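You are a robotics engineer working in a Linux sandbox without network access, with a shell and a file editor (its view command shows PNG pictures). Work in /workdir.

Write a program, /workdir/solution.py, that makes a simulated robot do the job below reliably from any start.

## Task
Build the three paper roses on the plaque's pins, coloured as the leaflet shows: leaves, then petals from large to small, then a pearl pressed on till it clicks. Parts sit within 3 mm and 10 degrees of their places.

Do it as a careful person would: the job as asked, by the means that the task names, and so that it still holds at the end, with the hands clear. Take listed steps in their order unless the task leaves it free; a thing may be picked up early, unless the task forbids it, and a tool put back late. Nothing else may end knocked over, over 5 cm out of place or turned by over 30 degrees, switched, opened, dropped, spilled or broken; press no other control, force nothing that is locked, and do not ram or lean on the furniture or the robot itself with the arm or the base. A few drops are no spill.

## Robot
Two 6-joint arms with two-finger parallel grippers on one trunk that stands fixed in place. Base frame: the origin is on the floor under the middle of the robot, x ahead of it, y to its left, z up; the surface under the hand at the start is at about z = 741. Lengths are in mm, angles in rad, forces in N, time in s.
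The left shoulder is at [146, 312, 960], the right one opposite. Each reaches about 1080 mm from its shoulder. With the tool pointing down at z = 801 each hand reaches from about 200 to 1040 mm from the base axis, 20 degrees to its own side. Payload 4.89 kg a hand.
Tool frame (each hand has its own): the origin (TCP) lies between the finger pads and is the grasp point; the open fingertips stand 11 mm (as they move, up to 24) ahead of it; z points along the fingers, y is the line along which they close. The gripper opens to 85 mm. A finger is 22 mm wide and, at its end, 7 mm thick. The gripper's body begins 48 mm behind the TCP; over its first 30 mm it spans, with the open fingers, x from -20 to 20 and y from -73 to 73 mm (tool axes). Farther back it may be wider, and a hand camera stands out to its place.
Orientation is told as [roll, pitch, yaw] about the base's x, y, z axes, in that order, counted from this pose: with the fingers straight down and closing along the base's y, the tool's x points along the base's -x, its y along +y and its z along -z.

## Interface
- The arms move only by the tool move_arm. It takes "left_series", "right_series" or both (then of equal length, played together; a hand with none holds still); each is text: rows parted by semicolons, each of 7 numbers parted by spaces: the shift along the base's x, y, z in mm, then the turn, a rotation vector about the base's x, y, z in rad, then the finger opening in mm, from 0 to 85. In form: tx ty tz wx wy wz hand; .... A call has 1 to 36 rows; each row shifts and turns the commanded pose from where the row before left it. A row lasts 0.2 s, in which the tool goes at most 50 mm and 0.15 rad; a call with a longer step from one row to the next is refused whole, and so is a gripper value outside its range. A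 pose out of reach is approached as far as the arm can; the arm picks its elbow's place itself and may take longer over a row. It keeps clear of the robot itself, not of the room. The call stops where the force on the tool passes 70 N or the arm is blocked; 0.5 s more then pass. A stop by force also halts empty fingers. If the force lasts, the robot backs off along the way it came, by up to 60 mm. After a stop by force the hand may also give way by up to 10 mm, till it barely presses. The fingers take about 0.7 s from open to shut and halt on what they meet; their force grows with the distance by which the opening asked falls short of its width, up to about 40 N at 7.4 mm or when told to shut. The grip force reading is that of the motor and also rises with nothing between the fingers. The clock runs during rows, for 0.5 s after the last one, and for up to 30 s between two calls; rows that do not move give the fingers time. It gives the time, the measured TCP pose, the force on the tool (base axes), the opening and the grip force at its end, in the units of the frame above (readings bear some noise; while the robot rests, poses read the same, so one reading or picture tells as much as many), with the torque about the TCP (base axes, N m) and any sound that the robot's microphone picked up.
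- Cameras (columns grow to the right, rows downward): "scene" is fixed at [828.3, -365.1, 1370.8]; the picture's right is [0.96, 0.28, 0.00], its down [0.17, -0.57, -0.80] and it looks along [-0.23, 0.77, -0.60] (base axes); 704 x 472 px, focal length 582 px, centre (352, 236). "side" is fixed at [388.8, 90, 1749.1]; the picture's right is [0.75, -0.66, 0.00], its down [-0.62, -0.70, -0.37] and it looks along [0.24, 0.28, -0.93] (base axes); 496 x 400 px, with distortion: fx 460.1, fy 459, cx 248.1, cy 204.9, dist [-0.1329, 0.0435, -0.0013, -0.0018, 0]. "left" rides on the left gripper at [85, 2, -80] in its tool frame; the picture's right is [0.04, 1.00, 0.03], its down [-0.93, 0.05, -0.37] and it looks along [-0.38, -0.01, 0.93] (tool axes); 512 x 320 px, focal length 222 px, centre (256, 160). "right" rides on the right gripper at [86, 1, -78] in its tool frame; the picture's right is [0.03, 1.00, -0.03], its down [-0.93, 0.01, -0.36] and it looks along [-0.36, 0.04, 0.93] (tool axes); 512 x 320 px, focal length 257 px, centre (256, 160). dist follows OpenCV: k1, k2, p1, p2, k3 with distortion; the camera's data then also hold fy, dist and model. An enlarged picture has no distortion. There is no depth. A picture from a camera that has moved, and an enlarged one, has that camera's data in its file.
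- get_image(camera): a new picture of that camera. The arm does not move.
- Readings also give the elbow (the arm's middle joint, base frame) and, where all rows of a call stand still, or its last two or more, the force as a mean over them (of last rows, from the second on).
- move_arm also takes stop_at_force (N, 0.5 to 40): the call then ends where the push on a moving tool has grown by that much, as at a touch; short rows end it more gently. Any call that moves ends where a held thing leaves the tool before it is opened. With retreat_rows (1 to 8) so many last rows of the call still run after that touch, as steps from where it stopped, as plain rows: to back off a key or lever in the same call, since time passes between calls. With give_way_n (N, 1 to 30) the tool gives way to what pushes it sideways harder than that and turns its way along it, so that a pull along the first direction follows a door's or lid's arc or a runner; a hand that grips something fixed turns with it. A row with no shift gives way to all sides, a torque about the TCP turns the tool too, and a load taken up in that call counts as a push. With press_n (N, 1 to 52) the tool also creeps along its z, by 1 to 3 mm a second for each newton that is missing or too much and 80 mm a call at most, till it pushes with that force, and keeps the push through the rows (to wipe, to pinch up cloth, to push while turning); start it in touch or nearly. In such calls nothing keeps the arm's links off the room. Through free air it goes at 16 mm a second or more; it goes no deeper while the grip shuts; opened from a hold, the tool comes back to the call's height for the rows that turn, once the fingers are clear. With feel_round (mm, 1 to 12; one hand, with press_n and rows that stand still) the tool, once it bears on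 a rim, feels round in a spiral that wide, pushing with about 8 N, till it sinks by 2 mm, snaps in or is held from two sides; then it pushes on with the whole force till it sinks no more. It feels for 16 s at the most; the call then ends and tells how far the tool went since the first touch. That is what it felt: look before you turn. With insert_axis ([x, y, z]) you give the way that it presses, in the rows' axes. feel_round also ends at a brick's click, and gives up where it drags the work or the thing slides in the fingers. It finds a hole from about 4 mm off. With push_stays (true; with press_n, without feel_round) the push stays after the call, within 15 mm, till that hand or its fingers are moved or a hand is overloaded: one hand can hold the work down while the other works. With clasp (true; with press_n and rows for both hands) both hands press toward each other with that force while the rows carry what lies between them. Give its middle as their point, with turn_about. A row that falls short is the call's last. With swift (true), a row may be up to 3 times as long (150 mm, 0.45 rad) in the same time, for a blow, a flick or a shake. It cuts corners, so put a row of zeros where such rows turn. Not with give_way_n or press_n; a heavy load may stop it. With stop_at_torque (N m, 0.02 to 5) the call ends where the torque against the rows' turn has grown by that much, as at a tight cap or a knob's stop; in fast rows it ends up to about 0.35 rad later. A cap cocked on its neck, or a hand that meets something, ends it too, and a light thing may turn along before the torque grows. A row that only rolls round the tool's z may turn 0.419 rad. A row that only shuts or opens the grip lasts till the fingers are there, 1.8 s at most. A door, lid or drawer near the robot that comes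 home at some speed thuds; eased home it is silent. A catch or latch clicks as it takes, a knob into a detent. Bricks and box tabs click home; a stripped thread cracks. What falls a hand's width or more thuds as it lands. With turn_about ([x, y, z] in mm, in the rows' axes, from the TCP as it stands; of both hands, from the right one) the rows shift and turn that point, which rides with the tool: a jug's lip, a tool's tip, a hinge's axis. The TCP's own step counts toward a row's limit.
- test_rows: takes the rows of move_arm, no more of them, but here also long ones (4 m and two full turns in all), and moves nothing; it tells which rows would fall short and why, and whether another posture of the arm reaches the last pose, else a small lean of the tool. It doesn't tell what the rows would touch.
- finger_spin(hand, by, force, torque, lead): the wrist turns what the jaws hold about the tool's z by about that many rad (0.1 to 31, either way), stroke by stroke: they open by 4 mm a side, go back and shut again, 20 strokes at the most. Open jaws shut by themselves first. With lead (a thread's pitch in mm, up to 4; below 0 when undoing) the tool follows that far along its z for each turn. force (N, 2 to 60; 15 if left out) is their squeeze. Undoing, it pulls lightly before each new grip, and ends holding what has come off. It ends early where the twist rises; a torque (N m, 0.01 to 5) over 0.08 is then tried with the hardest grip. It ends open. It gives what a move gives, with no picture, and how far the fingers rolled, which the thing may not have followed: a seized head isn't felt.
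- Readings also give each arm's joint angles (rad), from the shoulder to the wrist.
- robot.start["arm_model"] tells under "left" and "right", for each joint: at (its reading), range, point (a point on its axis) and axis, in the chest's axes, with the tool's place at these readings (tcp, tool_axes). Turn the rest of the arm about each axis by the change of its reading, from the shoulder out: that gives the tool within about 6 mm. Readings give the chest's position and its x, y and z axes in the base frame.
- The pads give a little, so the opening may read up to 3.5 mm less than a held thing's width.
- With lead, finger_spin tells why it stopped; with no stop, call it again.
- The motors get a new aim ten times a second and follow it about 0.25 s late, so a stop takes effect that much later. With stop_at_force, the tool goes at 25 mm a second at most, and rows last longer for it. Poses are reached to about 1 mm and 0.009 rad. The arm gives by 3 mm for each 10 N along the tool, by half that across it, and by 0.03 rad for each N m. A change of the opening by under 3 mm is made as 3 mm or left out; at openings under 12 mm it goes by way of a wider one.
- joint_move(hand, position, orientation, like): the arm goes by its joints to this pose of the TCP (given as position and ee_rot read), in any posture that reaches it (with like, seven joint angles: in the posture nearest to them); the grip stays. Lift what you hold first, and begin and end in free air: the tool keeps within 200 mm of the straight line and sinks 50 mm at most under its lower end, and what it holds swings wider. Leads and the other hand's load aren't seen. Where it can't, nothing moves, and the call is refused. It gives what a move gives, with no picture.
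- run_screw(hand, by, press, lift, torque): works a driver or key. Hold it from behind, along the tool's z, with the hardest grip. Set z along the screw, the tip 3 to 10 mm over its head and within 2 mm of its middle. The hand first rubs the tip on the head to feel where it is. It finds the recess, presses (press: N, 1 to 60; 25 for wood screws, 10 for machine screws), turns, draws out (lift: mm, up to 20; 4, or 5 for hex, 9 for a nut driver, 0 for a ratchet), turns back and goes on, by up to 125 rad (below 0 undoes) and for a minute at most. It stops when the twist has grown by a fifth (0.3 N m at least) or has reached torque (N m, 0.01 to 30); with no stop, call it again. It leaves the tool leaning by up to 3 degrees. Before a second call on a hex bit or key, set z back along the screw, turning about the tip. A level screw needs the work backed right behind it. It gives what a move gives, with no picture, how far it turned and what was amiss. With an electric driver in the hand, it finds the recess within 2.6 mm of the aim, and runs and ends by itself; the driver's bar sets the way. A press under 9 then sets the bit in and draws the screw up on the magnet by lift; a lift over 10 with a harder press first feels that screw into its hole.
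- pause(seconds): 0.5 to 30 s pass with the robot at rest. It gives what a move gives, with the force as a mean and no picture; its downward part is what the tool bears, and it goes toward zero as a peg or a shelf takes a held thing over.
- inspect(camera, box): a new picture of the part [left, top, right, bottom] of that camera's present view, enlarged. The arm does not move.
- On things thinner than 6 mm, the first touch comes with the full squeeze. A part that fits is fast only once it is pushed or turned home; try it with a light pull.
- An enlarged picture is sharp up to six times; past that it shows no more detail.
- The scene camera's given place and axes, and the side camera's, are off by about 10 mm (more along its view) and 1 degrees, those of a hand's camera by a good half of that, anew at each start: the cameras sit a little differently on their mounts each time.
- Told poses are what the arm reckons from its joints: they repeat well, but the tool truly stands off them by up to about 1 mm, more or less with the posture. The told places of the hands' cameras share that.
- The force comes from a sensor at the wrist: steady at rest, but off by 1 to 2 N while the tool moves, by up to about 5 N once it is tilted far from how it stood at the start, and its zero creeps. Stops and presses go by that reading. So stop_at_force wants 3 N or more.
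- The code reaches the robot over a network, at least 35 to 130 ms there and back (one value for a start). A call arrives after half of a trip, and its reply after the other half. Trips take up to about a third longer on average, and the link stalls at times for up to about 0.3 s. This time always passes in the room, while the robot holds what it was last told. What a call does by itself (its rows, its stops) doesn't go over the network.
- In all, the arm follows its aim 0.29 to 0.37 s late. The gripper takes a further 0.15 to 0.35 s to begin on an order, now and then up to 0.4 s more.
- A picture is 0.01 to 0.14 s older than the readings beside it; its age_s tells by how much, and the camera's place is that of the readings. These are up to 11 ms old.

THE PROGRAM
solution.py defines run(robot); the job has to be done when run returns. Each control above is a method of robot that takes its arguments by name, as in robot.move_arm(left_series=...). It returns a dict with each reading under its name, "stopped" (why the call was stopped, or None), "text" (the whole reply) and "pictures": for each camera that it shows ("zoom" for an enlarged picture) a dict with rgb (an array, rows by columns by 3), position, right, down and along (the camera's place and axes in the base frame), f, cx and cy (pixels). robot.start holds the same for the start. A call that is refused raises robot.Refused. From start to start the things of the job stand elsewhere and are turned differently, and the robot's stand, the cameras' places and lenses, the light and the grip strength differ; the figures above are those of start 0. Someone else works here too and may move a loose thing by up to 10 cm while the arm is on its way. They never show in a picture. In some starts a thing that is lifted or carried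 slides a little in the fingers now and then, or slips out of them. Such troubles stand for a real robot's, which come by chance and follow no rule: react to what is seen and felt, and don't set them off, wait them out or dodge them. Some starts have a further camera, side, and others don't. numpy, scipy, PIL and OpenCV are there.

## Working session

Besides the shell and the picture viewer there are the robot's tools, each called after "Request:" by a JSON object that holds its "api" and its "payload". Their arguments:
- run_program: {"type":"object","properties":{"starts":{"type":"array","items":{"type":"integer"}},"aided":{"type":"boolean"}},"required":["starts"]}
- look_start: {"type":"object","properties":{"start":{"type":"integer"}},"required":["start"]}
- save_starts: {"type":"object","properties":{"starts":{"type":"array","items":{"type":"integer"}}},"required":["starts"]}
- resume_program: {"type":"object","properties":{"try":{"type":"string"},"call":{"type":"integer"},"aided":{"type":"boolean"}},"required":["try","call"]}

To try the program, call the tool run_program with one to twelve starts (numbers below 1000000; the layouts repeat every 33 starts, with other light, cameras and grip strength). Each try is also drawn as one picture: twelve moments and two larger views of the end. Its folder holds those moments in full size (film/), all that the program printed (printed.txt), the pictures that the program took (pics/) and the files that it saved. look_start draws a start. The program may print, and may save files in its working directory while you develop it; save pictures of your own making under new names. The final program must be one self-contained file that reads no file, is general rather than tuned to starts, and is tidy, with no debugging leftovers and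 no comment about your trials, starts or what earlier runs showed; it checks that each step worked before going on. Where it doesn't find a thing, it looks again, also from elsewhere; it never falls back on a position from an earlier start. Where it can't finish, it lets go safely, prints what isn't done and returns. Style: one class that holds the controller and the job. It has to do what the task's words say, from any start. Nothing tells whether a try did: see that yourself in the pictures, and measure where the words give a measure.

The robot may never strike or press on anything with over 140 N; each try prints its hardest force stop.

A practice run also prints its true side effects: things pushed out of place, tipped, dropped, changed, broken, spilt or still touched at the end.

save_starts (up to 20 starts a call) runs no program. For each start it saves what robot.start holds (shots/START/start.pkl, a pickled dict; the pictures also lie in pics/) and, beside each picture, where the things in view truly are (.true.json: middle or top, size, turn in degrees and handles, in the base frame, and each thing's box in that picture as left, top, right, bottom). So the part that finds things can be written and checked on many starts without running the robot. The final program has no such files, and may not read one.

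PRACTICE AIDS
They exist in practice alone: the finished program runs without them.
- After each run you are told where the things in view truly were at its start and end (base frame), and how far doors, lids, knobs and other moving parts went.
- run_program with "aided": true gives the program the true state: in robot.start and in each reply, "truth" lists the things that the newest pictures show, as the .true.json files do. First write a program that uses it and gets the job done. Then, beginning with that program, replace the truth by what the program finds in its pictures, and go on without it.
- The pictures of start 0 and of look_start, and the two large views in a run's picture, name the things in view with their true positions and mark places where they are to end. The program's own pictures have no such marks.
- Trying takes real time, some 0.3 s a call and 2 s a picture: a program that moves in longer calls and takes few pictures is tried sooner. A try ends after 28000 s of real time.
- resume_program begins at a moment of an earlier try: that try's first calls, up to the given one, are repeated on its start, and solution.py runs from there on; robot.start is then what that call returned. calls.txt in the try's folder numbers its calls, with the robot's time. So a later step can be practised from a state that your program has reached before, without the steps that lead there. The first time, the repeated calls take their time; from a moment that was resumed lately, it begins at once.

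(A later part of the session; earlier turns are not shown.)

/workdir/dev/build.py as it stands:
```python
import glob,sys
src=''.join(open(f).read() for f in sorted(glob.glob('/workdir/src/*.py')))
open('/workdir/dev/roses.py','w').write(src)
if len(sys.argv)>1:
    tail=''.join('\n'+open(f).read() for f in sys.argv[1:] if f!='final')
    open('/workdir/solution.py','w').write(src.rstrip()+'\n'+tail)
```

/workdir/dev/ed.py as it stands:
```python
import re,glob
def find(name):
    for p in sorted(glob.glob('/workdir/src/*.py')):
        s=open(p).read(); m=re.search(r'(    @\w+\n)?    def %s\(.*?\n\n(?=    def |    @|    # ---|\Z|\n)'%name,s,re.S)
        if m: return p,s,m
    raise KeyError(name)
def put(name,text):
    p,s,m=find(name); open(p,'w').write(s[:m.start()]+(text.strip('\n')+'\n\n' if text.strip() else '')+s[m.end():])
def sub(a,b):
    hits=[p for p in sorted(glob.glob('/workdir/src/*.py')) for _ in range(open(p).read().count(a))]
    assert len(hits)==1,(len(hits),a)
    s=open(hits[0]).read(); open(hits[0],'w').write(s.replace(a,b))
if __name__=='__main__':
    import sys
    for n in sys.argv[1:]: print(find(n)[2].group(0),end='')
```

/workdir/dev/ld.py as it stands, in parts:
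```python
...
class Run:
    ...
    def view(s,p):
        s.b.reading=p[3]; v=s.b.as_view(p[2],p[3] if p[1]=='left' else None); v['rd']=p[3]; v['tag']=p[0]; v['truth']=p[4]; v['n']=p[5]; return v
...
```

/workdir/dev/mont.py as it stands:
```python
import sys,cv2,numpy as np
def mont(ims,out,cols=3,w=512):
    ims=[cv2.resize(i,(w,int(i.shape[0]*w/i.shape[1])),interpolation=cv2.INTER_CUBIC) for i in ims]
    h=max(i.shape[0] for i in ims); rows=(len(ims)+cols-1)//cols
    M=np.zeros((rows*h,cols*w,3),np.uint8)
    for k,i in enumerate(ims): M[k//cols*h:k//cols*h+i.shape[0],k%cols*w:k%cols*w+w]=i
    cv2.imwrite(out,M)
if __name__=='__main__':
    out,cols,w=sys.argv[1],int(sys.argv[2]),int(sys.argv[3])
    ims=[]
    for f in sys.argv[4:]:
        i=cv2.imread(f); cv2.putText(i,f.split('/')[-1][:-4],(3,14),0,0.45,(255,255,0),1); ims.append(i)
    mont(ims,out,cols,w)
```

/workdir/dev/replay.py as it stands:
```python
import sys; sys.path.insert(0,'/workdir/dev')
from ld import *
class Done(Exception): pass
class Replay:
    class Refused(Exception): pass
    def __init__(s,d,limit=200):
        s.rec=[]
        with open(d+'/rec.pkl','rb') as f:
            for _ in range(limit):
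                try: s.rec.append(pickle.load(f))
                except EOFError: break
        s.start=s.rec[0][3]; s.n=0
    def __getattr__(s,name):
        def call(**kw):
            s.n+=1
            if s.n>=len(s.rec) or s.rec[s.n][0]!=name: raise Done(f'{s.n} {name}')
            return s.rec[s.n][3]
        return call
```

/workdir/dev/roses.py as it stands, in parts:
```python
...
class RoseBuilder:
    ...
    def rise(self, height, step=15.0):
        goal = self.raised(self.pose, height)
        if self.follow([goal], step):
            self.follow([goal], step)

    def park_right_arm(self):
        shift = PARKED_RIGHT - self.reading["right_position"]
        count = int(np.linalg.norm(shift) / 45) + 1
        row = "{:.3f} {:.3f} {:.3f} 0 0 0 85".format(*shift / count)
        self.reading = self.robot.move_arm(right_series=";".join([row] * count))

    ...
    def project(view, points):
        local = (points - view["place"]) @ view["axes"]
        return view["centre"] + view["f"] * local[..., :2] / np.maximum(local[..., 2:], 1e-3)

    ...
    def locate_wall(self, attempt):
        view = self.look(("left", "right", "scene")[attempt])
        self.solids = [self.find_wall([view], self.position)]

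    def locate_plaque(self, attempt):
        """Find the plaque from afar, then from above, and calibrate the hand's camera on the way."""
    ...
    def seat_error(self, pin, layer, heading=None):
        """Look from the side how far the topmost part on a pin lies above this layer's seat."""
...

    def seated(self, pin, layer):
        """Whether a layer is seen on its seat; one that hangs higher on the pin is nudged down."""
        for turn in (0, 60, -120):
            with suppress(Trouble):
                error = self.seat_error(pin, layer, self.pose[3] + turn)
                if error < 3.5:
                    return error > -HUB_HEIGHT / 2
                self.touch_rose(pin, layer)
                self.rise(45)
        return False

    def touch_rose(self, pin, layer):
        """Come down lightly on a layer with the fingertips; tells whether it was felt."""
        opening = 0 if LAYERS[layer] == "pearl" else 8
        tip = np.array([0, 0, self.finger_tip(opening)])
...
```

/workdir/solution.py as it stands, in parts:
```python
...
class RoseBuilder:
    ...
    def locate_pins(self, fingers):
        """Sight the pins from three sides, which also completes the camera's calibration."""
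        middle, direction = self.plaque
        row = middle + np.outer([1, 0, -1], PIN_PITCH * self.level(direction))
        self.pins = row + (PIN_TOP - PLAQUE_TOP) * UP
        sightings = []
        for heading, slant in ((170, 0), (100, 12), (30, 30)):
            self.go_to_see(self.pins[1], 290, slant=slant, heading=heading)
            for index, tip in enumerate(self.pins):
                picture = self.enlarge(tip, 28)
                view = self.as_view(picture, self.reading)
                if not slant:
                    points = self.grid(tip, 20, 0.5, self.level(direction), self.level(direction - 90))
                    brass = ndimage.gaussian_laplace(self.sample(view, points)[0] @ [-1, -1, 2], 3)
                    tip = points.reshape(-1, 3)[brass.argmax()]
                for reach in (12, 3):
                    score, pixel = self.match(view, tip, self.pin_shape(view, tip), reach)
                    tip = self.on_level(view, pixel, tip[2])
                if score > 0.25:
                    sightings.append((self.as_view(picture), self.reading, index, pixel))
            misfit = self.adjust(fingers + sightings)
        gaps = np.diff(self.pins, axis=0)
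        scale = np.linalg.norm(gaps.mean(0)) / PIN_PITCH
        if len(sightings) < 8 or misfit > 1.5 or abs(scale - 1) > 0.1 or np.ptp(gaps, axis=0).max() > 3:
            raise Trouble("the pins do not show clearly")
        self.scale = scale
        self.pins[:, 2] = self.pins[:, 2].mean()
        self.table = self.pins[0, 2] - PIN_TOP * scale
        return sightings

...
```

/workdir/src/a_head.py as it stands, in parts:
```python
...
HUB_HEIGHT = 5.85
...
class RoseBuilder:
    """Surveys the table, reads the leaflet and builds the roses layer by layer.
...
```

```bash
cd /workdir && grep -v " fit " runs/044_start510541/log.txt | awk '$1>=252 && $1<=272' | cut -c1-200; grep -l "^594 .*held thing" runs/044_*/log.txt; python3 - <<'E'
import sys; sys.path.insert(0,'dev')
from ld import *
R=Run('runs/044_start510541')
for n in range(250,270):
    T=R.rec[n][3].get('truth') or []
    t=[(t['centre'],t['yaw'],t['tilt']) for t in T if t['name'].startswith('large') and t['centre'][0]>800]
    if t: print(n,R.rec[n][0],t)
E
```

```text
253 fit_ring small [804.8 322.7 739.7] 10 -> (0.47 [804.0 323.5 739.7] 86.00) examine SPINERR 0 OFF 1
253 examine {small yellow [804.0 323.5 739.7] 86.00} -> True TRUE small [0.0 -0.5 0.3] yaw -4.0 tilt 0 | 
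253 scan [883.9 303.8 739.7] 70 -> None 11
254 fit_ring large [882.5 304.5 739.7] 10 -> (0.97 [882.5 304.5 739.7] 34.00) examine SPINERR 0 OFF 9
254 examine {large yellow [882.5 304.5 739.7] 34.00} -> True TRUE large [0.5 -0.5 -0.7] yaw -26.0 tilt 0 | 
254 choose_grip {large yellow [882.5 304.5 739.7] 34.00} G48/10 arr arr -> [883.6 298.1 764.7 100.0 35.0] 
256 fit_ring large [882.5 304.5 739.7] 10 -> (0.94 [883.1 303.8 739.7] 34.00) examine SPINERR 0 OFF 9
256 examine {large yellow [883.1 303.8 739.7] 34.00} 34.00 -> True TRUE large [-0.1 0.2 -0.7] yaw -26.0 tilt 0 | 
257 set_fingers 57.60 -> None 57.5 0.0N
258 settle [883.1 303.8 759.7] 0.80 -> None err [0.3 -0.2 0.7]
259 lower 739.68 -> False err -0.54
260 set_fingers 45.00 -> None 45.6 0.0N
261 set_fingers 50.60 -> None 50.5 0.1N
262 set_fingers 44.00 -> None 44.3 0.0N
262 pick TROUBLE the part is not in the fingers
262 add_layer TROUBLE the part is not in the fingers
263 set_fingers 48.30 -> None 48.3 0.0N
266 scan [884.8 297.1 835.1] -> None 11
268 scan [835.8 222.2 739.7] 70 -> None 11
269 fit_ring large [835.1 222.9 739.7] 10 -> (0.92 [835.5 222.7 739.7] 34.00) examine SPINERR -1 OFF 10
269 examine {large yellow [835.5 222.7 739.7] 34.00} -> True TRUE large [0.5 -0.7 -0.7] yaw -25.0 tilt 0 | 
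269 choose_grip {large yellow [835.5 222.7 739.7] 34.00} G48/10 arr arr -> [839.2 217.1 764.9 124.0 25.0] 
271 fit_ring large [835.5 222.7 739.7] 10 -> (0.84 [835.8 222.2 739.7] 34.00) examine SPINERR -1 OFF 10
271 examine {large yellow [835.8 222.2 739.7] 34.00} 34.00 -> True TRUE large [0.2 -0.2 -0.7] yaw -25.0 tilt 0 | 
272 set_fingers 57.60 -> None 57.5 0.0N
runs/044_start272600/log.txt
250 inspect [([883.0, 304.0, 745.0], -26.0, 0)]
251 move_arm [([883.0, 304.0, 745.0], -26.0, 0)]
252 inspect [([883.0, 304.0, 745.0], -26.0, 0)]
253 inspect [([883.0, 304.0, 745.0], -26.0, 0)]
254 inspect [([883.0, 304.0, 745.0], -26.0, 0)]
255 move_arm [([883.0, 304.0, 745.0], -26.0, 0)]
256 inspect [([883.0, 304.0, 745.0], -26.0, 0)]
257 move_arm [([883.0, 304.0, 745.0], -26.0, 0)]
258 move_arm [([851.0, 249.0, 745.0], -26.0, 0)]
259 move_arm [([836.0, 222.0, 745.0], -25.0, 0)]
260 move_arm [([836.0, 222.0, 745.0], -25.0, 0)]
261 move_arm [([836.0, 222.0, 745.0], -25.0, 0)]
262 move_arm [([836.0, 222.0, 745.0], -25.0, 0)]
263 move_arm [([836.0, 222.0, 745.0], -25.0, 0)]
264 move_arm [([836.0, 222.0, 745.0], -25.0, 0)]
265 move_arm [([836.0, 222.0, 745.0], -25.0, 0)]
266 inspect [([836.0, 222.0, 745.0], -25.0, 0)]
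267 move_arm [([836.0, 222.0, 745.0], -25.0, 0)]
268 inspect [([836.0, 222.0, 745.0], -25.0, 0)]
269 inspect [([836.0, 222.0, 745.0], -25.0, 0)]
```

```bash
cd /workdir && grep -H "seat_error" runs/04[24]_*/log.txt runs/038_*/log.txt | awk '{for(i=1;i<=NF;i++) if($i=="->" && ($(i+1)>1.9||$(i+1)<-1.4)) print}' | cut -c6-190; python3 - <<'E'
import sys; sys.path.insert(0,'dev')
from ed import *
put('seated','''    def seated(self, pin, layer):
        """Whether a layer is seen on its seat, in doubt from several sides; one that hangs is nudged down."""
        errors = []
        for heading in (self.pose[3], 150, 40, 260):
            with suppress(Trouble):
                errors.append(self.seat_error(pin, layer, heading))
                if errors[-1] > 3.5:
                    errors.clear()
                    self.touch_rose(pin, layer)
                    self.rise(45)
                elif abs(np.mean(errors) + HUB_HEIGHT / 2) > 1.4:
                    break
        return bool(errors) and np.mean(errors) > -HUB_HEIGHT / 2
''')
E
python3 dev/build.py; awk 'length>112' src/*.py; cat > /tmp/t8.py <<'E'
import sys; sys.path.insert(0,'/workdir/dev')
from replay import *
from multiprocessing import Pool
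cv2.setNumThreads(1)
L=[]
m0=RoseBuilder.match
def m(self,view,anchor,shape,reach,blur=1.0):
    s,p=m0(self,view,anchor,shape,reach,blur); mid=self.project(view,anchor)
    L.append((reach,blur,s,np.linalg.norm(p-mid)*((anchor-view['place'])@view['axes'][:,2])/view['f'])); return s,p
RoseBuilder.match=m
a0=RoseBuilder.adjust; M=[]
def a(self,s,h=None):
    z=self.pins[:,2].mean() if h else 0
    x=a0(self,s,h); M.append(x if h is None else z-h); return x
RoseBuilder.adjust=a
def one(d):
    L.clear(); M.clear(); r=Replay(d,75); b=RoseBuilder(r)
    class Fake(Exception): pass
    def fol(corners,step=0,rest=0,**o):
        while r.rec[r.n+1][0]=='move_arm':
            r.n+=1; b.reading=r.rec[r.n][3]
            if b.reading['stopped']: return 'x'
    b.follow=fol; b.go_to_see=lambda *a,**k:fol(0); b.travel=lambda *a,**k:None; b.rise=lambda *a:None; b.lower=lambda *a:fol(0)
    try:
        b.park_right_arm(); b.locate_wall(0); b.locate_plaque(0)
    except (Done,Trouble) as e: return d,str(e)
    return d[5:],'pin min %.2f'%min(l[2] for l in L if l[:2]==(3,1.0)),'maxoff %.1f'%max(l[3] for l in L if l[0]==12),'mis',np.array(M[:-1]),'dz %.1f'%M[-1]
with Pool(2) as P:
    for o in P.map(one,sorted(glob.glob('runs/04[024]_*')+glob.glob('runs/03[48]_*'))): print(*o)
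E
timeout 570 python3 /tmp/t8.py
```

```text
042_start272600/log.txt:319 seat_error 1 2 96.52 -> -1.50 TRUE mediu [-1.1 -0.6 -0.3] yaw -173.0 tilt 0 | 18 16 10 15 30 54 28 20 12 11 11 16 16 15 2 1 2 2 1
042_start272600/log.txt:575 seat_error 1 4 60.65 -> 2.24 TRUE pearl [-1.2 -0.1 4.7] yaw 47.0 tilt 0 | 11 11 22 24 24 16 34 71 70 44 12
044_start705067/log.txt:308 seat_error 1 2 151.39 -> -1.41 TRUE mediu [-0.3 0.1 -0.0] yaw 61.0 tilt 0 | 16 9 9 18 56 58 59 18 12 13 13 12 13 12 11 5 0 5 6 3
044_start705067/log.txt:520 seat_error 1 4 59.67 -> 2.89 TRUE pearl [1.0 -0.2 4.8] yaw 100.0 tilt 0 | 14 14 20 21 22 23 23 61 62 57 20 5
038_start10237/log.txt:602 seat_error 2 4 60.17 -> 2.24 TRUE pearl [0.1 0.3 3.6] yaw 79.0 tilt 0 | 12 13 22 22 23 19 39 67 66 25 12
038_start215530/log.txt:253 seat_error 2 1 120.23 -> -2.12 TRUE large [1.4 -1.0 -1.3] yaw 151.0 tilt 0 | 14 11 12 21 55 60 34 11 7 8 8 7 5 4 6 13 13 12 1 1 3 3 3
038_start215530/log.txt:280 seat_error 0 2 73.00 -> -2.20 TRUE mediu [0.3 -0.9 -1.1] yaw -88.0 tilt 0 | 16 13 14 48 64 68 47 13 10 10 10 17 16 16 4 0 7 7 5
038_start215530/log.txt:307 seat_error 1 2 71.48 -> -1.92 TRUE mediu [-0.5 -0.8 -1.1] yaw -161.0 tilt 0 | 16 13 13 34 68 72 56 14 14 14 12 19 19 19 6 1 8 8 7
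038_start24518/log.txt:490 seat_error 0 4 59.80 -> 2.26 TRUE pearl [0.7 0.7 4.5] yaw 81.0 tilt 0 | 12 11 25 26 26 18 34 66 66 43 19 4
038_start31907/log.txt:540 seat_error 1 4 60.07 -> 2.21 TRUE pearl [0.2 -0.4 4.1] yaw 75.0 tilt 0 | 14 12 22 23 24 14 48 74 71 25 17
038_start31907/log.txt:613 seat_error 2 4 59.89 -> 2.19 TRUE pearl [0.0 0.4 4.1] yaw 99.0 tilt 0 | 12 11 22 23 23 28 51 72 72 19 9
038_start91775/log.txt:588 seat_error 2 4 59.91 -> 2.23 TRUE small [0.8 0.2 -4.4] yaw 90.0 tilt 0 | 11 15 22 22 22 26 47 67 66 21 10
034_start132 pin min 0.46 maxoff 2.0 mis [0.21 0.05 0.01 0.08 0.2 ] dz -1.4
034_start134 pin min 0.44 maxoff 2.3 mis [0.08 0.14 0.04 0.07 0.08] dz -1.6
034_start135 pin min 0.44 maxoff 3.1 mis [0.38 0.22 0.14 0.03 0.17] dz 0.3
034_start136 pin min 0.38 maxoff 3.1 mis [0.22 0.16 0.05 0.17 0.2 ] dz -0.1
034_start153 pin min 0.48 maxoff 2.6 mis [0.1  0.09 0.02 0.06 0.15] dz 2.9
034_start155 pin min 0.39 maxoff 2.6 mis [0.7  0.64 0.23 0.28 0.3 ] dz -0.4
034_start157 pin min 0.40 maxoff 2.3 mis [0.16 0.04 0.02 0.03 0.07] dz 1.5
034_start158 pin min 0.44 maxoff 2.0 mis [0.14 0.06 0.02 0.07 0.1 ] dz -1.0
034_start159 pin min 0.42 maxoff 2.8 mis [0.17 0.08 0.03 0.06 0.09] dz -0.1
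034_start160 pin min 0.48 maxoff 3.5 mis [0.15 0.09 0.03 0.06 0.15] dz -1.3
034_start162 pin min 0.44 maxoff 2.6 mis [0.14 0.06 0.01 0.12 0.15] dz -0.5
034_start163 pin min 0.43 maxoff 2.0 mis [0.21 0.02 0.   0.07 0.11] dz 1.8
038_start10237 pin min 0.45 maxoff 2.4 mis [0.17 0.25 0.05 0.08 0.25] dz -0.3
038_start158 pin min 0.44 maxoff 2.3 mis [0.06 0.11 0.03 0.13 0.29] dz -1.9
038_start215530 pin min 0.45 maxoff 2.4 mis [0.12 0.17 0.01 0.07 0.18] dz -0.5
038_start24518 pin min 0.45 maxoff 2.1 mis [0.25 0.14 0.02 0.12 0.19] dz 0.8
038_start31907 pin min 0.43 maxoff 2.0 mis [0.25 0.1  0.05 0.13 0.17] dz 1.1
038_start91775 pin min 0.46 maxoff 2.8 mis [0.15 0.12 0.01 0.05 0.16] dz 0.1
040_start708357 pin min 0.44 maxoff 2.2 mis [0.12 0.1  0.04 0.09 0.12] dz 0.8
runs/040_start803362 5 inspect
040_start805401 pin min 0.46 maxoff 2.2 mis [0.23 0.08 0.02 0.06 0.25] dz -0.4
040_start863153 pin min 0.46 maxoff 2.3 mis [0.19 0.16 0.02 0.05 0.14] dz 0.1
042_start272600 pin min 0.47 maxoff 3.4 mis [0.21 0.04 0.   0.03 0.07] dz 0.7
042_start405336 pin min 0.41 maxoff 2.4 mis [0.07 0.11 0.03 0.07 0.12] dz -0.2
runs/042_start510541 the plaque is not felt
044_start272600 pin min 0.45 maxoff 3.9 mis [0.21 0.06 0.02 0.08 0.14] dz 1.3
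044_start510541 pin min 0.47 maxoff 1.7 mis [0.44 0.09 0.02 0.08 0.11] dz -0.2
044_start59391 pin min 0.46 maxoff 1.9 mis [0.38 0.16 0.04 0.06 0.16] dz 1.6
044_start648207 pin min 0.47 maxoff 1.9 mis [0.09 0.2  0.06 0.15 0.15] dz 1.2
044_start705067 pin min 0.41 maxoff 2.3 mis [0.09 0.07 0.03 0.03 0.18] dz -0.5
044_start977485 pin min 0.43 maxoff 2.8 mis [0.17 0.16 0.05 0.14 0.23] dz -0.5
```

```bash
cd /workdir && python3 - <<'E'
import sys; sys.path.insert(0,'dev')
from ed import *
sub("misfit > 1.5","misfit > 0.6")
import glob,random,collections
used=[int(d.split('start')[1]) for d in glob.glob('runs/*_start*')]
un=[int(d.split('start')[1])%33 for p in ('036','039','041') for d in glob.glob('runs/%s_start*'%p)]
c=collections.Counter(un); order=sorted(range(33),key=lambda k:c[k]); random.seed(5)
N=[k+33*random.randrange(100,30000) for k in order]; assert not set(N)&set(used)
print(N[:12]); print(N[12:24]); print(N[24:])
E
python3 dev/build.py; python3 dev/build.py final && cp solution.py dev/final_v4.py && python3 -c "import solution" && grep -c "truth\|pickle" solution.py
```

```text
0Traceback (most recent call last):
  File "<stdin>", line 8, in <module>
AssertionError
```

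```bash
cd /workdir && grep -n "misfit > " solution.py; python3 - <<'E'
import glob,random,collections
used=[int(d.split('start')[1]) for d in glob.glob('runs/*_start*')]
un=[int(d.split('start')[1])%33 for p in ('036','039','041') for d in glob.glob('runs/%s_start*'%p)]
c=collections.Counter(un); order=sorted(range(33),key=lambda k:c[k]); random.seed(77)
N=[k+33*random.randrange(100,30000) for k in order]; assert not set(N)&set(used)
print(N[:12]); print(N[12:24]); print(N[24:])
E
```

```text
622:        if len(sightings) < 8 or misfit > 0.6 or abs(scale - 1) > 0.1 or np.ptp(gaps, axis=0).max() > 3:
[867405, 276574, 355709, 216648, 263344, 212129, 892755, 127718, 319383, 518275, 606584, 664368]
[260449, 160592, 604410, 685261, 718196, 544650, 5926, 923657, 306031, 33980, 906699, 540895]
[190040, 860205, 882845, 210108, 551890, 907004, 423463, 201057, 361774]
```

Request:
{"api": "run_program", "payload": {"starts": [867405,276574,355709,216648,263344,212129,892755,127718,319383,518275,606584,664368]}}

```text
start 867405: the program ran to its end; ended at 880 s after 619 calls; force stops 0; side effects: none; picture: runs/045_start867405/film.png
truly, at the start (base frame, mm): leaf ring middle [742.0, 542.0, 745.0], turned -4.0 degrees; leaf ring middle [421.0, 318.0, 745.0], turned 115.0 degrees; leaf ring middle [472.0, 464.0, 745.0], turned -81.0 degrees; large petal cup middle [641.0, 151.0, 747.0], turned 131.0 degrees; large petal cup middle [663.0, 538.0, 747.0], turned -162.0 degrees; large petal cup middle [573.0, 506.0, 747.0], turned 75.0 degrees; medium petal cup middle [413.0, 521.0, 747.0], turned -20.0 degrees; medium petal cup middle [461.0, 230.0, 747.0], turned -3.0 degrees; medium petal cup middle [705.0, 432.0, 747.0], turned -75.0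 degrees; small petal cup middle [729.0, 379.0, 747.0], turned -115.0 degrees; small petal cup middle [707.0, 264.0, 747.0], turned -88.0 degrees; small petal cup middle [826.0, 499.0, 747.0], turned 107.0 degrees; pearl stud middle [777.0, 85.0, 747.0], turned -103.0 degrees; pearl stud middle [743.0, 111.0, 747.0], turned 57.0 degrees; pearl stud middle [474.0, 368.0, 747.0], turned 61.0 degrees; short shop wall middle [590.0, -26.0, 788.0], turned -82.0 degrees
truly, at the end (base frame, mm): leaf ring middle [578.0, 239.0, 757.0], turned -18.0 degrees; leaf ring middle [579.0, 311.0, 757.0], turned 126.0 degrees; leaf ring middle [581.0, 383.0, 757.0], turned -90.0 degrees; large petal cup middle [581.0, 384.0, 764.0], turned 88.0 degrees; large petal cup middle [579.0, 311.0, 764.0], turned -153.0 degrees; large petal cup middle [578.0, 239.0, 764.0], turned 88.0 degrees; medium petal cup middle [581.0, 384.0, 770.0], turned -19.0 degrees; medium petal cup middle [579.0, 312.0, 770.0], turned 53.0 degrees; medium petal cup middle [578.0, 239.0, 770.0], turned -90.0 degrees; small petal cup middle [582.0, 384.0, 776.0], turned -91.0 degrees; small petal cup middle [580.0, 312.0, 776.0], turned -91.0 degrees; small petal cup middle [578.0, 239.0, 776.0], turned 90.0 degrees; pearl stud middle [578.0, 238.0, 785.0], turned 79.0 degrees; pearl stud middle [580.0, 311.0, 785.0], turned 88.0 degrees; pearl stud middle [581.0, 384.0, 785.0], turned 69.0 degrees; door plaque middle [570.0, 311.0, 762.0], turned -91.0 degrees
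all three roses are built

start 276574: the program ran to its end; ended at 861 s after 611 calls; force stops 0; side effects: none; picture: runs/045_start276574/film.png
truly, at the start (base frame, mm): leaf ring middle [877.0, -17.0, 746.0], turned -114.0 degrees; leaf ring middle [646.0, 48.0, 746.0], turned 96.0 degrees; leaf ring middle [678.0, 459.0, 746.0], turned 152.0 degrees; large petal cup middle [808.0, 275.0, 748.0], turned 62.0 degrees; large petal cup middle [540.0, 288.0, 748.0], turned -36.0 degrees; large petal cup middle [751.0, -16.0, 748.0], turned 111.0 degrees; medium petal cup middle [547.0, -14.0, 748.0], turned -56.0 degrees; medium petal cup middle [599.0, 236.0, 748.0], turned 41.0 degrees; medium petal cup middle [552.0, 150.0, 748.0], turned 81.0 degrees; small petal cup middle [867.0, 154.0, 748.0], turned 166.0 degrees; small petal cup middle [854.0, 368.0, 748.0], turned 115.0 degrees; small petal cup middle [485.0, 194.0, 748.0], turned -147.0 degrees; pearl stud middle [813.0, 157.0, 748.0], turned 28.0 degrees; pearl stud middle [897.0, 254.0, 748.0], turned 48.0 degrees; pearl stud middle [845.0, 77.0, 748.0], turned 105.0 degrees; street lamp middle [563.0, -161.0, 791.0], turned -124.0 degrees
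truly, at the end (base frame, mm): leaf ring middle [705.0, 161.0, 758.0], turned -98.0 degrees; leaf ring middle [714.0, 233.0, 758.0], turned 119.0 degrees; leaf ring middle [723.0, 305.0, 758.0], turned 118.0 degrees; large petal cup middle [724.0, 305.0, 765.0], turned 22.0 degrees; large petal cup middle [714.0, 233.0, 765.0], turned 21.0 degrees; large petal cup middle [704.0, 162.0, 765.0], turned 141.0 degrees; medium petal cup middle [724.0, 305.0, 771.0], turned -24.0 degrees; medium petal cup middle [714.0, 233.0, 771.0], turned 47.0 degrees; medium petal cup middle [705.0, 161.0, 771.0], turned 49.0 degrees; small petal cup middle [724.0, 305.0, 777.0], turned -97.0 degrees; small petal cup middle [714.0, 233.0, 777.0], turned 81.0 degrees; small petal cup middle [705.0, 161.0, 777.0], turned 171.0 degrees; pearl stud middle [724.0, 305.0, 786.0], turned 69.0 degrees; pearl stud middle [714.0, 233.0, 786.0], turned 70.0 degrees; pearl stud middle [704.0, 161.0, 786.0], turned 97.0 degrees; door plaque middle [705.0, 234.0, 763.0], turned -98.0 degrees
all three roses are built

start 355709: the program ran to its end; ended at 915 s after 645 calls; force stops 0; side effects: none; picture: runs/045_start355709/film.png
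truly, at the start (base frame, mm): leaf ring middle [521.0, 94.0, 754.0], turned -95.0 degrees; leaf ring middle [819.0, 589.0, 754.0], turned 52.0 degrees; leaf ring middle [789.0, 175.0, 754.0], turned -93.0 degrees; large petal cup middle [778.0, 418.0, 755.0], turned -143.0 degrees; large petal cup middle [804.0, 42.0, 755.0], turned 75.0 degrees; large petal cup middle [519.0, 444.0, 755.0], turned 53.0 degrees; medium petal cup middle [793.0, 240.0, 755.0], turned -126.0 degrees; medium petal cup middle [537.0, 277.0, 755.0], turned -50.0 degrees; medium petal cup middle [454.0, 419.0, 755.0], turned -58.0 degrees; small petal cup middle [547.0, 212.0, 755.0], turned -86.0 degrees; small petal cup middle [909.0, 461.0, 755.0], turned -64.0 degrees; small petal cup middle [553.0, 371.0, 755.0], turned 67.0 degrees; pearl stud middle [611.0, 112.0, 755.0], turned 22.0 degrees; pearl stud middle [900.0, 393.0, 755.0], turned -29.0 degrees; pearl stud middle [683.0, 106.0, 755.0], turned -53.0 degrees; short shop wall middle [720.0, -53.0, 791.0], turned -92.0 degrees
truly, at the end (base frame, mm): leaf ring middle [690.0, 249.0, 765.0], turned -91.0 degrees; leaf ring middle [688.0, 396.0, 765.0], turned 55.0 degrees; leaf ring middle [690.0, 323.0, 765.0], turned -88.0 degrees; large petal cup middle [688.0, 396.0, 772.0], turned -149.0 degrees; large petal cup middle [689.0, 322.0, 772.0], turned 149.0 degrees; large petal cup middle [691.0, 248.0, 772.0], turned 31.0 degrees; medium petal cup middle [688.0, 396.0, 779.0], turned -158.0 degrees; medium petal cup middle [690.0, 323.0, 779.0], turned -16.0 degrees; medium petal cup middle [690.0, 249.0, 779.0], turned -89.0 degrees; small petal cup middle [688.0, 396.0, 785.0], turned -90.0 degrees; small petal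 cup middle [690.0, 322.0, 785.0], turned -87.0 degrees; small petal cup middle [691.0, 249.0, 785.0], turned 90.0 degrees; pearl stud middle [691.0, 249.0, 794.0], turned 71.0 degrees; pearl stud middle [688.0, 396.0, 794.0], turned 48.0 degrees; pearl stud middle [689.0, 322.0, 794.0], turned 68.0 degrees; door plaque middle [680.0, 322.0, 770.0], turned -89.0 degrees
trouble: the part is not in the fingers
all three roses are built

start 216648: the program ran to its end; ended at 929 s after 643 calls; force stops 0; side effects: none; picture: runs/045_start216648/film.png
truly, at the start (base frame, mm): leaf ring middle [405.0, 283.0, 739.0], turned -43.0 degrees; leaf ring middle [584.0, 549.0, 739.0], turned -93.0 degrees; leaf ring middle [359.0, 439.0, 739.0], turned -136.0 degrees; large petal cup middle [787.0, 300.0, 740.0], turned 92.0 degrees; large petal cup middle [443.0, 398.0, 740.0], turned -44.0 degrees; large petal cup middle [708.0, 299.0, 740.0], turned -144.0 degrees; medium petal cup middle [671.0, 534.0, 740.0], turned -166.0 degrees; medium petal cup middle [718.0, 468.0, 740.0], turned 140.0 degrees; medium petal cup middle [617.0, 34.0, 740.0], turned -100.0 degrees; small petal cup middle [511.0, 463.0, 741.0], turned -26.0 degrees; small petal cup middle [725.0, 186.0, 741.0], turned -10.0 degrees; small petal cup middle [397.0, 169.0, 741.0], turned 37.0 degrees; pearl stud middle [532.0, 66.0, 740.0], turned 158.0 degrees; pearl stud middle [791.0, 168.0, 740.0], turned 147.0 degrees; pearl stud middle [709.0, 62.0, 740.0], turned 18.0 degrees; short shop wall middle [610.0, -55.0, 776.0], turned -93.0 degrees
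truly, at the end (base frame, mm): leaf ring middle [574.0, 313.0, 751.0], turned -18.0 degrees; leaf ring middle [573.0, 388.0, 751.0], turned -88.0 degrees; leaf ring middle [576.0, 238.0, 751.0], turned -159.0 degrees; large petal cup middle [573.0, 388.0, 758.0], turned 153.0 degrees; large petal cup middle [575.0, 313.0, 758.0], turned -29.0 degrees; large petal cup middle [575.0, 238.0, 758.0], turned -148.0 degrees; medium petal cup middle [573.0, 388.0, 764.0], turned -159.0 degrees; medium petal cup middle [574.0, 313.0, 764.0], turned 126.0 degrees; medium petal cup middle [576.0, 238.0, 764.0], turned -89.0 degrees; small petal cup middle [573.0, 388.0, 770.0], turned 8.0 degrees; small petal cup middle [574.0, 313.0, 770.0], turned -2.0 degrees; small petal cup middle [575.0, 238.0, 770.0], turned 1.0 degrees; pearl stud middle [574.0, 313.0, 780.0], turned -161.0 degrees; pearl stud middle [573.0, 388.0, 780.0], turned 38.0 degrees; pearl stud middle [575.0, 237.0, 780.0], turned 80.0 degrees; door plaque middle [564.0, 313.0, 756.0], turned -89.0 degrees
trouble: the part is no longer where it was seen
all three roses are built

start 263344: the program ran to its end; ended at 988 s after 643 calls; force stops 0; side effects: none; picture: runs/045_start263344/film.png
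truly, at the start (base frame, mm): leaf ring middle [834.0, 371.0, 737.0], turned 165.0 degrees; leaf ring middle [725.0, 544.0, 737.0], turned 46.0 degrees; leaf ring middle [976.0, 368.0, 737.0], turned -83.0 degrees; large petal cup middle [608.0, 217.0, 738.0], turned -160.0 degrees; large petal cup middle [940.0, 245.0, 738.0], turned 16.0 degrees; large petal cup middle [840.0, 228.0, 738.0], turned -98.0 degrees; medium petal cup middle [897.0, 425.0, 739.0], turned -113.0 degrees; medium petal cup middle [899.0, 332.0, 739.0], turned 134.0 degrees; medium petal cup middle [593.0, 467.0, 739.0], turned 65.0 degrees; small petal cup middle [713.0, 155.0, 739.0], turned 76.0 degrees; small petal cup middle [661.0, 340.0, 739.0], turned 71.0 degrees; small petal cup middle [785.0, 90.0, 739.0], turned -129.0 degrees; pearl stud middle [903.0, 479.0, 738.0], turned -88.0 degrees; pearl stud middle [841.0, 498.0, 738.0], turned -84.0 degrees; pearl stud middle [640.0, 70.0, 738.0], turned 103.0 degrees; street lamp middle [623.0, -47.0, 781.0], turned -133.0 degrees
truly, at the end (base frame, mm): leaf ring middle [760.0, 380.0, 748.0], turned 121.0 degrees; leaf ring middle [751.0, 239.0, 748.0], turned 46.0 degrees; leaf ring middle [756.0, 310.0, 748.0], turned -95.0 degrees; large petal cup middle [759.0, 380.0, 755.0], turned -155.0 degrees; large petal cup middle [756.0, 310.0, 755.0], turned 27.0 degrees; large petal cup middle [751.0, 240.0, 755.0], turned -30.0 degrees; medium petal cup middle [759.0, 380.0, 761.0], turned -94.0 degrees; medium petal cup middle [755.0, 310.0, 761.0], turned -176.0 degrees; medium petal cup middle [751.0, 240.0, 761.0], turned 53.0 degrees; small petal cup middle [759.0, 380.0, 767.0], turned 87.0 degrees; small petal cup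 middle [756.0, 310.0, 767.0], turned 76.0 degrees; small petal cup middle [752.0, 240.0, 767.0], turned -91.0 degrees; pearl stud middle [756.0, 310.0, 775.0], turned 89.0 degrees; pearl stud middle [760.0, 380.0, 775.0], turned 91.0 degrees; pearl stud middle [752.0, 239.0, 775.0], turned 80.0 degrees; door plaque middle [746.0, 310.0, 753.0], turned -93.0 degrees
all three roses are built

start 212129: the program ran to its end; ended at 930 s after 642 calls; force stops 0; side effects: none; picture: runs/045_start212129/film.png
truly, at the start (base frame, mm): leaf ring middle [595.0, 186.0, 741.0], turned 101.0 degrees; leaf ring middle [899.0, 326.0, 741.0], turned -48.0 degrees; leaf ring middle [909.0, -74.0, 741.0], turned -138.0 degrees; large petal cup middle [616.0, 287.0, 742.0], turned 160.0 degrees; large petal cup middle [758.0, -72.0, 742.0], turned 109.0 degrees; large petal cup middle [802.0, 351.0, 742.0], turned 112.0 degrees; medium petal cup middle [723.0, 376.0, 743.0], turned 125.0 degrees; medium petal cup middle [578.0, 47.0, 743.0], turned -40.0 degrees; medium petal cup middle [671.0, 344.0, 743.0], turned 77.0 degrees; small petal cup middle [852.0, -84.0, 743.0], turned -180.0 degrees; small petal cup middle [869.0, 235.0, 743.0], turned 33.0 degrees; small petal cup middle [822.0, 116.0, 743.0], turned -80.0 degrees; pearl stud middle [823.0, -36.0, 743.0], turned -60.0 degrees; pearl stud middle [690.0, -6.0, 743.0], turned 132.0 degrees; pearl stud middle [652.0, 118.0, 743.0], turned 74.0 degrees; street lamp middle [649.0, -238.0, 781.0], turned -130.0 degrees
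truly, at the end (base frame, mm): leaf ring middle [756.0, 224.0, 752.0], turned 114.0 degrees; leaf ring middle [742.0, 152.0, 752.0], turned -29.0 degrees; leaf ring middle [729.0, 82.0, 752.0], turned -102.0 degrees; large petal cup middle [756.0, 223.0, 759.0], turned 140.0 degrees; large petal cup middle [742.0, 153.0, 759.0], turned 139.0 degrees; large petal cup middle [729.0, 82.0, 759.0], turned 140.0 degrees; medium petal cup middle [756.0, 223.0, 765.0], turned 116.0 degrees; medium petal cup middle [743.0, 153.0, 765.0], turned -20.0 degrees; medium petal cup middle [729.0, 82.0, 765.0], turned 44.0 degrees; small petal cup middle [756.0, 224.0, 771.0], turned 168.0 degrees; small petal cup middle [742.0, 153.0, 771.0], turned 2.0 degrees; small petal cup middle [729.0, 82.0, 771.0], turned -101.0 degrees; pearl stud middle [729.0, 82.0, 780.0], turned 71.0 degrees; pearl stud middle [742.0, 153.0, 780.0], turned 93.0 degrees; pearl stud middle [756.0, 223.0, 780.0], turned 70.0 degrees; door plaque middle [733.0, 154.0, 757.0], turned -101.0 degrees
trouble: the part is no longer where it was seen
all three roses are built

start 892755: the program ran to its end; ended at 968 s after 657 calls; force stops 0; side effects: none; picture: runs/045_start892755/film.png
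truly, at the start (base frame, mm): leaf ring middle [783.0, 446.0, 754.0], turned 4.0 degrees; leaf ring middle [881.0, 523.0, 754.0], turned 140.0 degrees; leaf ring middle [586.0, 519.0, 754.0], turned 43.0 degrees; large petal cup middle [809.0, 270.0, 756.0], turned 87.0 degrees; large petal cup middle [824.0, 205.0, 756.0], turned 117.0 degrees; large petal cup middle [844.0, 9.0, 756.0], turned 145.0 degrees; medium petal cup middle [968.0, 413.0, 756.0], turned 33.0 degrees; medium petal cup middle [484.0, 74.0, 756.0], turned 147.0 degrees; medium petal cup middle [555.0, 196.0, 756.0], turned -37.0 degrees; small petal cup middle [714.0, 34.0, 756.0], turned -20.0 degrees; small petal cup middle [890.0, 361.0, 756.0], turned -38.0 degrees; small petal cup middle [786.0, 76.0, 756.0], turned -113.0 degrees; pearl stud middle [858.0, 164.0, 756.0], turned -60.0 degrees; pearl stud middle [779.0, 529.0, 756.0], turned -21.0 degrees; pearl stud middle [926.0, 309.0, 756.0], turned 18.0 degrees; street lamp middle [624.0, -105.0, 799.0], turned -140.0 degrees
truly, at the end (base frame, mm): leaf ring middle [715.0, 349.0, 766.0], turned -22.0 degrees; leaf ring middle [705.0, 200.0, 766.0], turned 123.0 degrees; leaf ring middle [710.0, 274.0, 766.0], turned 49.0 degrees; large petal cup middle [715.0, 349.0, 773.0], turned 86.0 degrees; large petal cup middle [711.0, 275.0, 773.0], turned 87.0 degrees; large petal cup middle [705.0, 201.0, 773.0], turned -154.0 degrees; medium petal cup middle [715.0, 349.0, 780.0], turned 52.0 degrees; medium petal cup middle [711.0, 274.0, 780.0], turned 126.0 degrees; medium petal cup middle [705.0, 200.0, 780.0], turned -21.0 degrees; small petal cup middle [716.0, 349.0, 786.0], turned 86.0 degrees; small petal cup middle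 [711.0, 275.0, 786.0], turned -8.0 degrees; small petal cup middle [706.0, 201.0, 786.0], turned -94.0 degrees; pearl stud middle [710.0, 275.0, 795.0], turned -35.0 degrees; pearl stud middle [716.0, 349.0, 795.0], turned 45.0 degrees; pearl stud middle [705.0, 200.0, 795.0], turned -165.0 degrees; door plaque middle [701.0, 275.0, 771.0], turned -94.0 degrees
all three roses are built

start 127718: the program ran to its end; ended at 864 s after 601 calls; force stops 0; side effects: none; picture: runs/045_start127718/film.png
truly, at the start (base frame, mm): leaf ring middle [700.0, 481.0, 740.0], turned 176.0 degrees; leaf ring middle [559.0, 384.0, 740.0], turned 55.0 degrees; leaf ring middle [893.0, 143.0, 740.0], turned -61.0 degrees; large petal cup middle [707.0, 91.0, 742.0], turned 13.0 degrees; large petal cup middle [759.0, 271.0, 742.0], turned -138.0 degrees; large petal cup middle [830.0, 403.0, 742.0], turned 136.0 degrees; medium petal cup middle [454.0, 152.0, 742.0], turned -163.0 degrees; medium petal cup middle [548.0, 57.0, 742.0], turned 146.0 degrees; medium petal cup middle [547.0, 294.0, 742.0], turned 178.0 degrees; small petal cup middle [884.0, 298.0, 742.0], turned -23.0 degrees; small petal cup middle [908.0, 545.0, 742.0], turned -35.0 degrees; small petal cup middle [481.0, 533.0, 742.0], turned -113.0 degrees; pearl stud middle [719.0, 140.0, 742.0], turned 105.0 degrees; pearl stud middle [569.0, 516.0, 742.0], turned 26.0 degrees; pearl stud middle [832.0, 164.0, 742.0], turned -43.0 degrees; short shop wall middle [738.0, -86.0, 781.0], turned -35.0 degrees
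truly, at the end (base frame, mm): leaf ring middle [683.0, 305.0, 752.0], turned -160.0 degrees; leaf ring middle [682.0, 378.0, 752.0], turned 53.0 degrees; leaf ring middle [685.0, 233.0, 752.0], turned -85.0 degrees; large petal cup middle [683.0, 378.0, 759.0], turned 32.0 degrees; large petal cup middle [683.0, 305.0, 759.0], turned 152.0 degrees; large petal cup middle [685.0, 233.0, 759.0], turned 151.0 degrees; medium petal cup middle [683.0, 378.0, 765.0], turned -159.0 degrees; medium petal cup middle [684.0, 305.0, 765.0], turned -161.0 degrees; medium petal cup middle [685.0, 233.0, 765.0], turned -159.0 degrees; small petal cup middle [682.0, 379.0, 771.0], turned 0.0 degrees; small petal cup middle [684.0, 306.0, 771.0], turned -1.0 degrees; small petal cup middle [685.0, 232.0, 771.0], turned -88.0 degrees; pearl stud middle [684.0, 305.0, 780.0], turned 74.0 degrees; pearl stud middle [682.0, 378.0, 780.0], turned 67.0 degrees; pearl stud middle [685.0, 232.0, 780.0], turned 94.0 degrees; door plaque middle [674.0, 305.0, 757.0], turned -89.0 degrees
trouble: the part is no longer where it was seen
all three roses are built

start 319383: the program ran to its end; ended at 860 s after 611 calls; force stops 0; side effects: none; picture: runs/045_start319383/film.png
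truly, at the start (base frame, mm): leaf ring middle [824.0, 111.0, 750.0], turned 25.0 degrees; leaf ring middle [654.0, -9.0, 750.0], turned -34.0 degrees; leaf ring middle [900.0, 142.0, 750.0], turned 168.0 degrees; large petal cup middle [808.0, 382.0, 751.0], turned -167.0 degrees; large petal cup middle [718.0, 464.0, 751.0], turned -108.0 degrees; large petal cup middle [606.0, 192.0, 751.0], turned 6.0 degrees; medium petal cup middle [816.0, 233.0, 752.0], turned -70.0 degrees; medium petal cup middle [946.0, 380.0, 752.0], turned 175.0 degrees; medium petal cup middle [714.0, 389.0, 752.0], turned -174.0 degrees; small petal cup middle [795.0, 191.0, 752.0], turned -143.0 degrees; small petal cup middle [760.0, -26.0, 752.0], turned 175.0 degrees; small petal cup middle [920.0, 195.0, 752.0], turned -68.0 degrees; pearl stud middle [919.0, -40.0, 752.0], turned -2.0 degrees; pearl stud middle [642.0, 360.0, 752.0], turned 96.0 degrees; pearl stud middle [739.0, 13.0, 752.0], turned -23.0 degrees; short shop wall middle [681.0, -122.0, 788.0], turned -87.0 degrees
truly, at the end (base frame, mm): leaf ring middle [739.0, 298.0, 762.0], turned 48.0 degrees; leaf ring middle [718.0, 147.0, 762.0], turned -26.0 degrees; leaf ring middle [729.0, 222.0, 762.0], turned -169.0 degrees; large petal cup middle [739.0, 298.0, 769.0], turned -158.0 degrees; large petal cup middle [729.0, 223.0, 769.0], turned -96.0 degrees; large petal cup middle [719.0, 147.0, 769.0], turned 23.0 degrees; medium petal cup middle [739.0, 298.0, 776.0], turned -98.0 degrees; medium petal cup middle [729.0, 223.0, 776.0], turned -169.0 degrees; medium petal cup middle [719.0, 148.0, 776.0], turned -170.0 degrees; small petal cup middle [739.0, 298.0, 782.0], turned 172.0 degrees; small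 petal cup middle [729.0, 223.0, 782.0], turned 176.0 degrees; small petal cup middle [719.0, 147.0, 782.0], turned -98.0 degrees; pearl stud middle [719.0, 147.0, 791.0], turned 70.0 degrees; pearl stud middle [739.0, 298.0, 791.0], turned 71.0 degrees; pearl stud middle [729.0, 222.0, 791.0], turned 65.0 degrees; door plaque middle [719.0, 224.0, 767.0], turned -98.0 degrees
all three roses are built

start 518275: the program ran to its end; ended at 1049 s after 695 calls; force stops 0; side effects: none; picture: runs/045_start518275/film.png
truly, at the start (base frame, mm): leaf ring middle [937.0, 428.0, 743.0], turned -150.0 degrees; leaf ring middle [908.0, 194.0, 743.0], turned 79.0 degrees; leaf ring middle [860.0, 12.0, 743.0], turned -65.0 degrees; large petal cup middle [580.0, 102.0, 745.0], turned 19.0 degrees; large petal cup middle [771.0, 424.0, 745.0], turned -35.0 degrees; large petal cup middle [702.0, 37.0, 745.0], turned 79.0 degrees; medium petal cup middle [983.0, 203.0, 745.0], turned -175.0 degrees; medium petal cup middle [572.0, 292.0, 745.0], turned 149.0 degrees; medium petal cup middle [664.0, 301.0, 745.0], turned -173.0 degrees; small petal cup middle [1054.0, 394.0, 745.0], turned 40.0 degrees; small petal cup middle [476.0, 41.0, 745.0], turned -92.0 degrees; small petal cup middle [956.0, 306.0, 745.0], turned 172.0 degrees; pearl stud middle [854.0, 69.0, 745.0], turned 106.0 degrees; pearl stud middle [833.0, 151.0, 745.0], turned 145.0 degrees; pearl stud middle [916.0, 81.0, 745.0], turned 123.0 degrees; street lamp middle [675.0, -121.0, 787.0], turned -124.0 degrees
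truly, at the end (base frame, mm): leaf ring middle [755.0, 231.0, 755.0], turned -166.0 degrees; leaf ring middle [767.0, 302.0, 755.0], turned 45.0 degrees; leaf ring middle [744.0, 159.0, 755.0], turned -99.0 degrees; large petal cup middle [767.0, 303.0, 762.0], turned 21.0 degrees; large petal cup middle [755.0, 231.0, 762.0], turned -39.0 degrees; large petal cup middle [744.0, 158.0, 762.0], turned 82.0 degrees; medium petal cup middle [767.0, 303.0, 768.0], turned -100.0 degrees; medium petal cup middle [755.0, 231.0, 768.0], turned -172.0 degrees; medium petal cup middle [743.0, 158.0, 768.0], turned -169.0 degrees; small petal cup middle [767.0, 302.0, 774.0], turned 81.0 degrees; small petal cup middle [756.0, 231.0, 774.0], turned -100.0 degrees; small petal cup middle [744.0, 159.0, 774.0], turned 171.0 degrees; pearl stud middle [755.0, 230.0, 783.0], turned 57.0 degrees; pearl stud middle [767.0, 302.0, 783.0], turned 81.0 degrees; pearl stud middle [743.0, 158.0, 783.0], turned 45.0 degrees; door plaque middle [746.0, 232.0, 760.0], turned -99.0 degrees
trouble: the part is no longer where it was seen
trouble: the part is not in the fingers
trouble: the purple rose's leaf part is not on its seat
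all three roses are built

start 606584: the program ran to its end; ended at 857 s after 609 calls; force stops 0; side effects: none; picture: runs/045_start606584/film.png
truly, at the start (base frame, mm): leaf ring middle [497.0, 343.0, 736.0], turned -49.0 degrees; leaf ring middle [521.0, 568.0, 736.0], turned -148.0 degrees; leaf ring middle [750.0, 241.0, 736.0], turned -1.0 degrees; large petal cup middle [757.0, 308.0, 738.0], turned -67.0 degrees; large petal cup middle [518.0, 162.0, 738.0], turned 46.0 degrees; large petal cup middle [723.0, 455.0, 738.0], turned 41.0 degrees; medium petal cup middle [767.0, 614.0, 738.0], turned 124.0 degrees; medium petal cup middle [853.0, 508.0, 738.0], turned -24.0 degrees; medium petal cup middle [708.0, 665.0, 738.0], turned -176.0 degrees; small petal cup middle [598.0, 212.0, 738.0], turned 141.0 degrees; small petal cup middle [818.0, 373.0, 738.0], turned 113.0 degrees; small petal cup middle [445.0, 449.0, 738.0], turned 140.0 degrees; pearl stud middle [824.0, 282.0, 738.0], turned 100.0 degrees; pearl stud middle [701.0, 593.0, 738.0], turned -2.0 degrees; pearl stud middle [795.0, 688.0, 738.0], turned -80.0 degrees; street lamp middle [615.0, 0.0, 782.0], turned -89.0 degrees
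truly, at the end (base frame, mm): leaf ring middle [647.0, 409.0, 748.0], turned -84.0 degrees; leaf ring middle [637.0, 482.0, 748.0], turned -154.0 degrees; leaf ring middle [657.0, 338.0, 748.0], turned -11.0 degrees; large petal cup middle [637.0, 481.0, 755.0], turned -20.0 degrees; large petal cup middle [647.0, 410.0, 755.0], turned 38.0 degrees; large petal cup middle [657.0, 338.0, 755.0], turned 36.0 degrees; medium petal cup middle [637.0, 482.0, 761.0], turned 62.0 degrees; medium petal cup middle [647.0, 410.0, 761.0], turned -12.0 degrees; medium petal cup middle [657.0, 338.0, 761.0], turned -154.0 degrees; small petal cup middle [637.0, 482.0, 767.0], turned -172.0 degrees; small petal cup middle [647.0, 410.0, 767.0], turned 96.0 degrees; small petal cup middle [657.0, 338.0, 767.0], turned 95.0 degrees; pearl stud middle [647.0, 410.0, 776.0], turned 92.0 degrees; pearl stud middle [637.0, 482.0, 776.0], turned 91.0 degrees; pearl stud middle [656.0, 338.0, 776.0], turned 91.0 degrees; door plaque middle [637.0, 409.0, 753.0], turned -82.0 degrees
all three roses are built

start 664368: the program ran to its end; ended at 971 s after 664 calls; force stops 0; side effects: none; picture: runs/045_start664368/film.png
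truly, at the start (base frame, mm): leaf ring middle [901.0, 311.0, 742.0], turned 114.0 degrees; leaf ring middle [574.0, 16.0, 742.0], turned -62.0 degrees; leaf ring middle [813.0, -30.0, 742.0], turned 107.0 degrees; large petal cup middle [842.0, 359.0, 744.0], turned 45.0 degrees; large petal cup middle [789.0, 253.0, 744.0], turned -2.0 degrees; large petal cup middle [518.0, 489.0, 744.0], turned -105.0 degrees; medium petal cup middle [910.0, 476.0, 744.0], turned 66.0 degrees; medium petal cup middle [550.0, 185.0, 744.0], turned 39.0 degrees; medium petal cup middle [728.0, 44.0, 744.0], turned 95.0 degrees; small petal cup middle [493.0, 361.0, 744.0], turned -176.0 degrees; small petal cup middle [795.0, 177.0, 744.0], turned 47.0 degrees; small petal cup middle [629.0, 79.0, 744.0], turned 106.0 degrees; pearl stud middle [670.0, 464.0, 744.0], turned -140.0 degrees; pearl stud middle [485.0, 252.0, 744.0], turned 12.0 degrees; pearl stud middle [831.0, 116.0, 744.0], turned 47.0 degrees; shop base middle [588.0, -343.0, 744.0], turned -99.0 degrees
truly, at the end (base frame, mm): leaf ring middle [696.0, 337.0, 754.0], turned 119.0 degrees; leaf ring middle [685.0, 264.0, 754.0], turned -26.0 degrees; leaf ring middle [673.0, 191.0, 754.0], turned 114.0 degrees; large petal cup middle [696.0, 337.0, 761.0], turned 82.0 degrees; large petal cup middle [685.0, 264.0, 761.0], turned 23.0 degrees; large petal cup middle [673.0, 192.0, 761.0], turned -100.0 degrees; medium petal cup middle [696.0, 337.0, 767.0], turned 44.0 degrees; medium petal cup middle [685.0, 264.0, 767.0], turned -27.0 degrees; medium petal cup middle [674.0, 192.0, 767.0], turned 116.0 degrees; small petal cup middle [696.0, 337.0, 773.0], turned 170.0 degrees; small petal cup middle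 [685.0, 264.0, 773.0], turned 80.0 degrees; small petal cup middle [674.0, 192.0, 773.0], turned 81.0 degrees; pearl stud middle [696.0, 337.0, 782.0], turned 53.0 degrees; pearl stud middle [685.0, 264.0, 782.0], turned 45.0 degrees; pearl stud middle [673.0, 192.0, 782.0], turned 80.0 degrees; door plaque middle [675.0, 266.0, 759.0], turned -99.0 degrees
trouble: the part is not in the fingers
trouble: the part is not in the fingers
trouble: the yellow rose's medium part is not on its seat
all three roses are built
```

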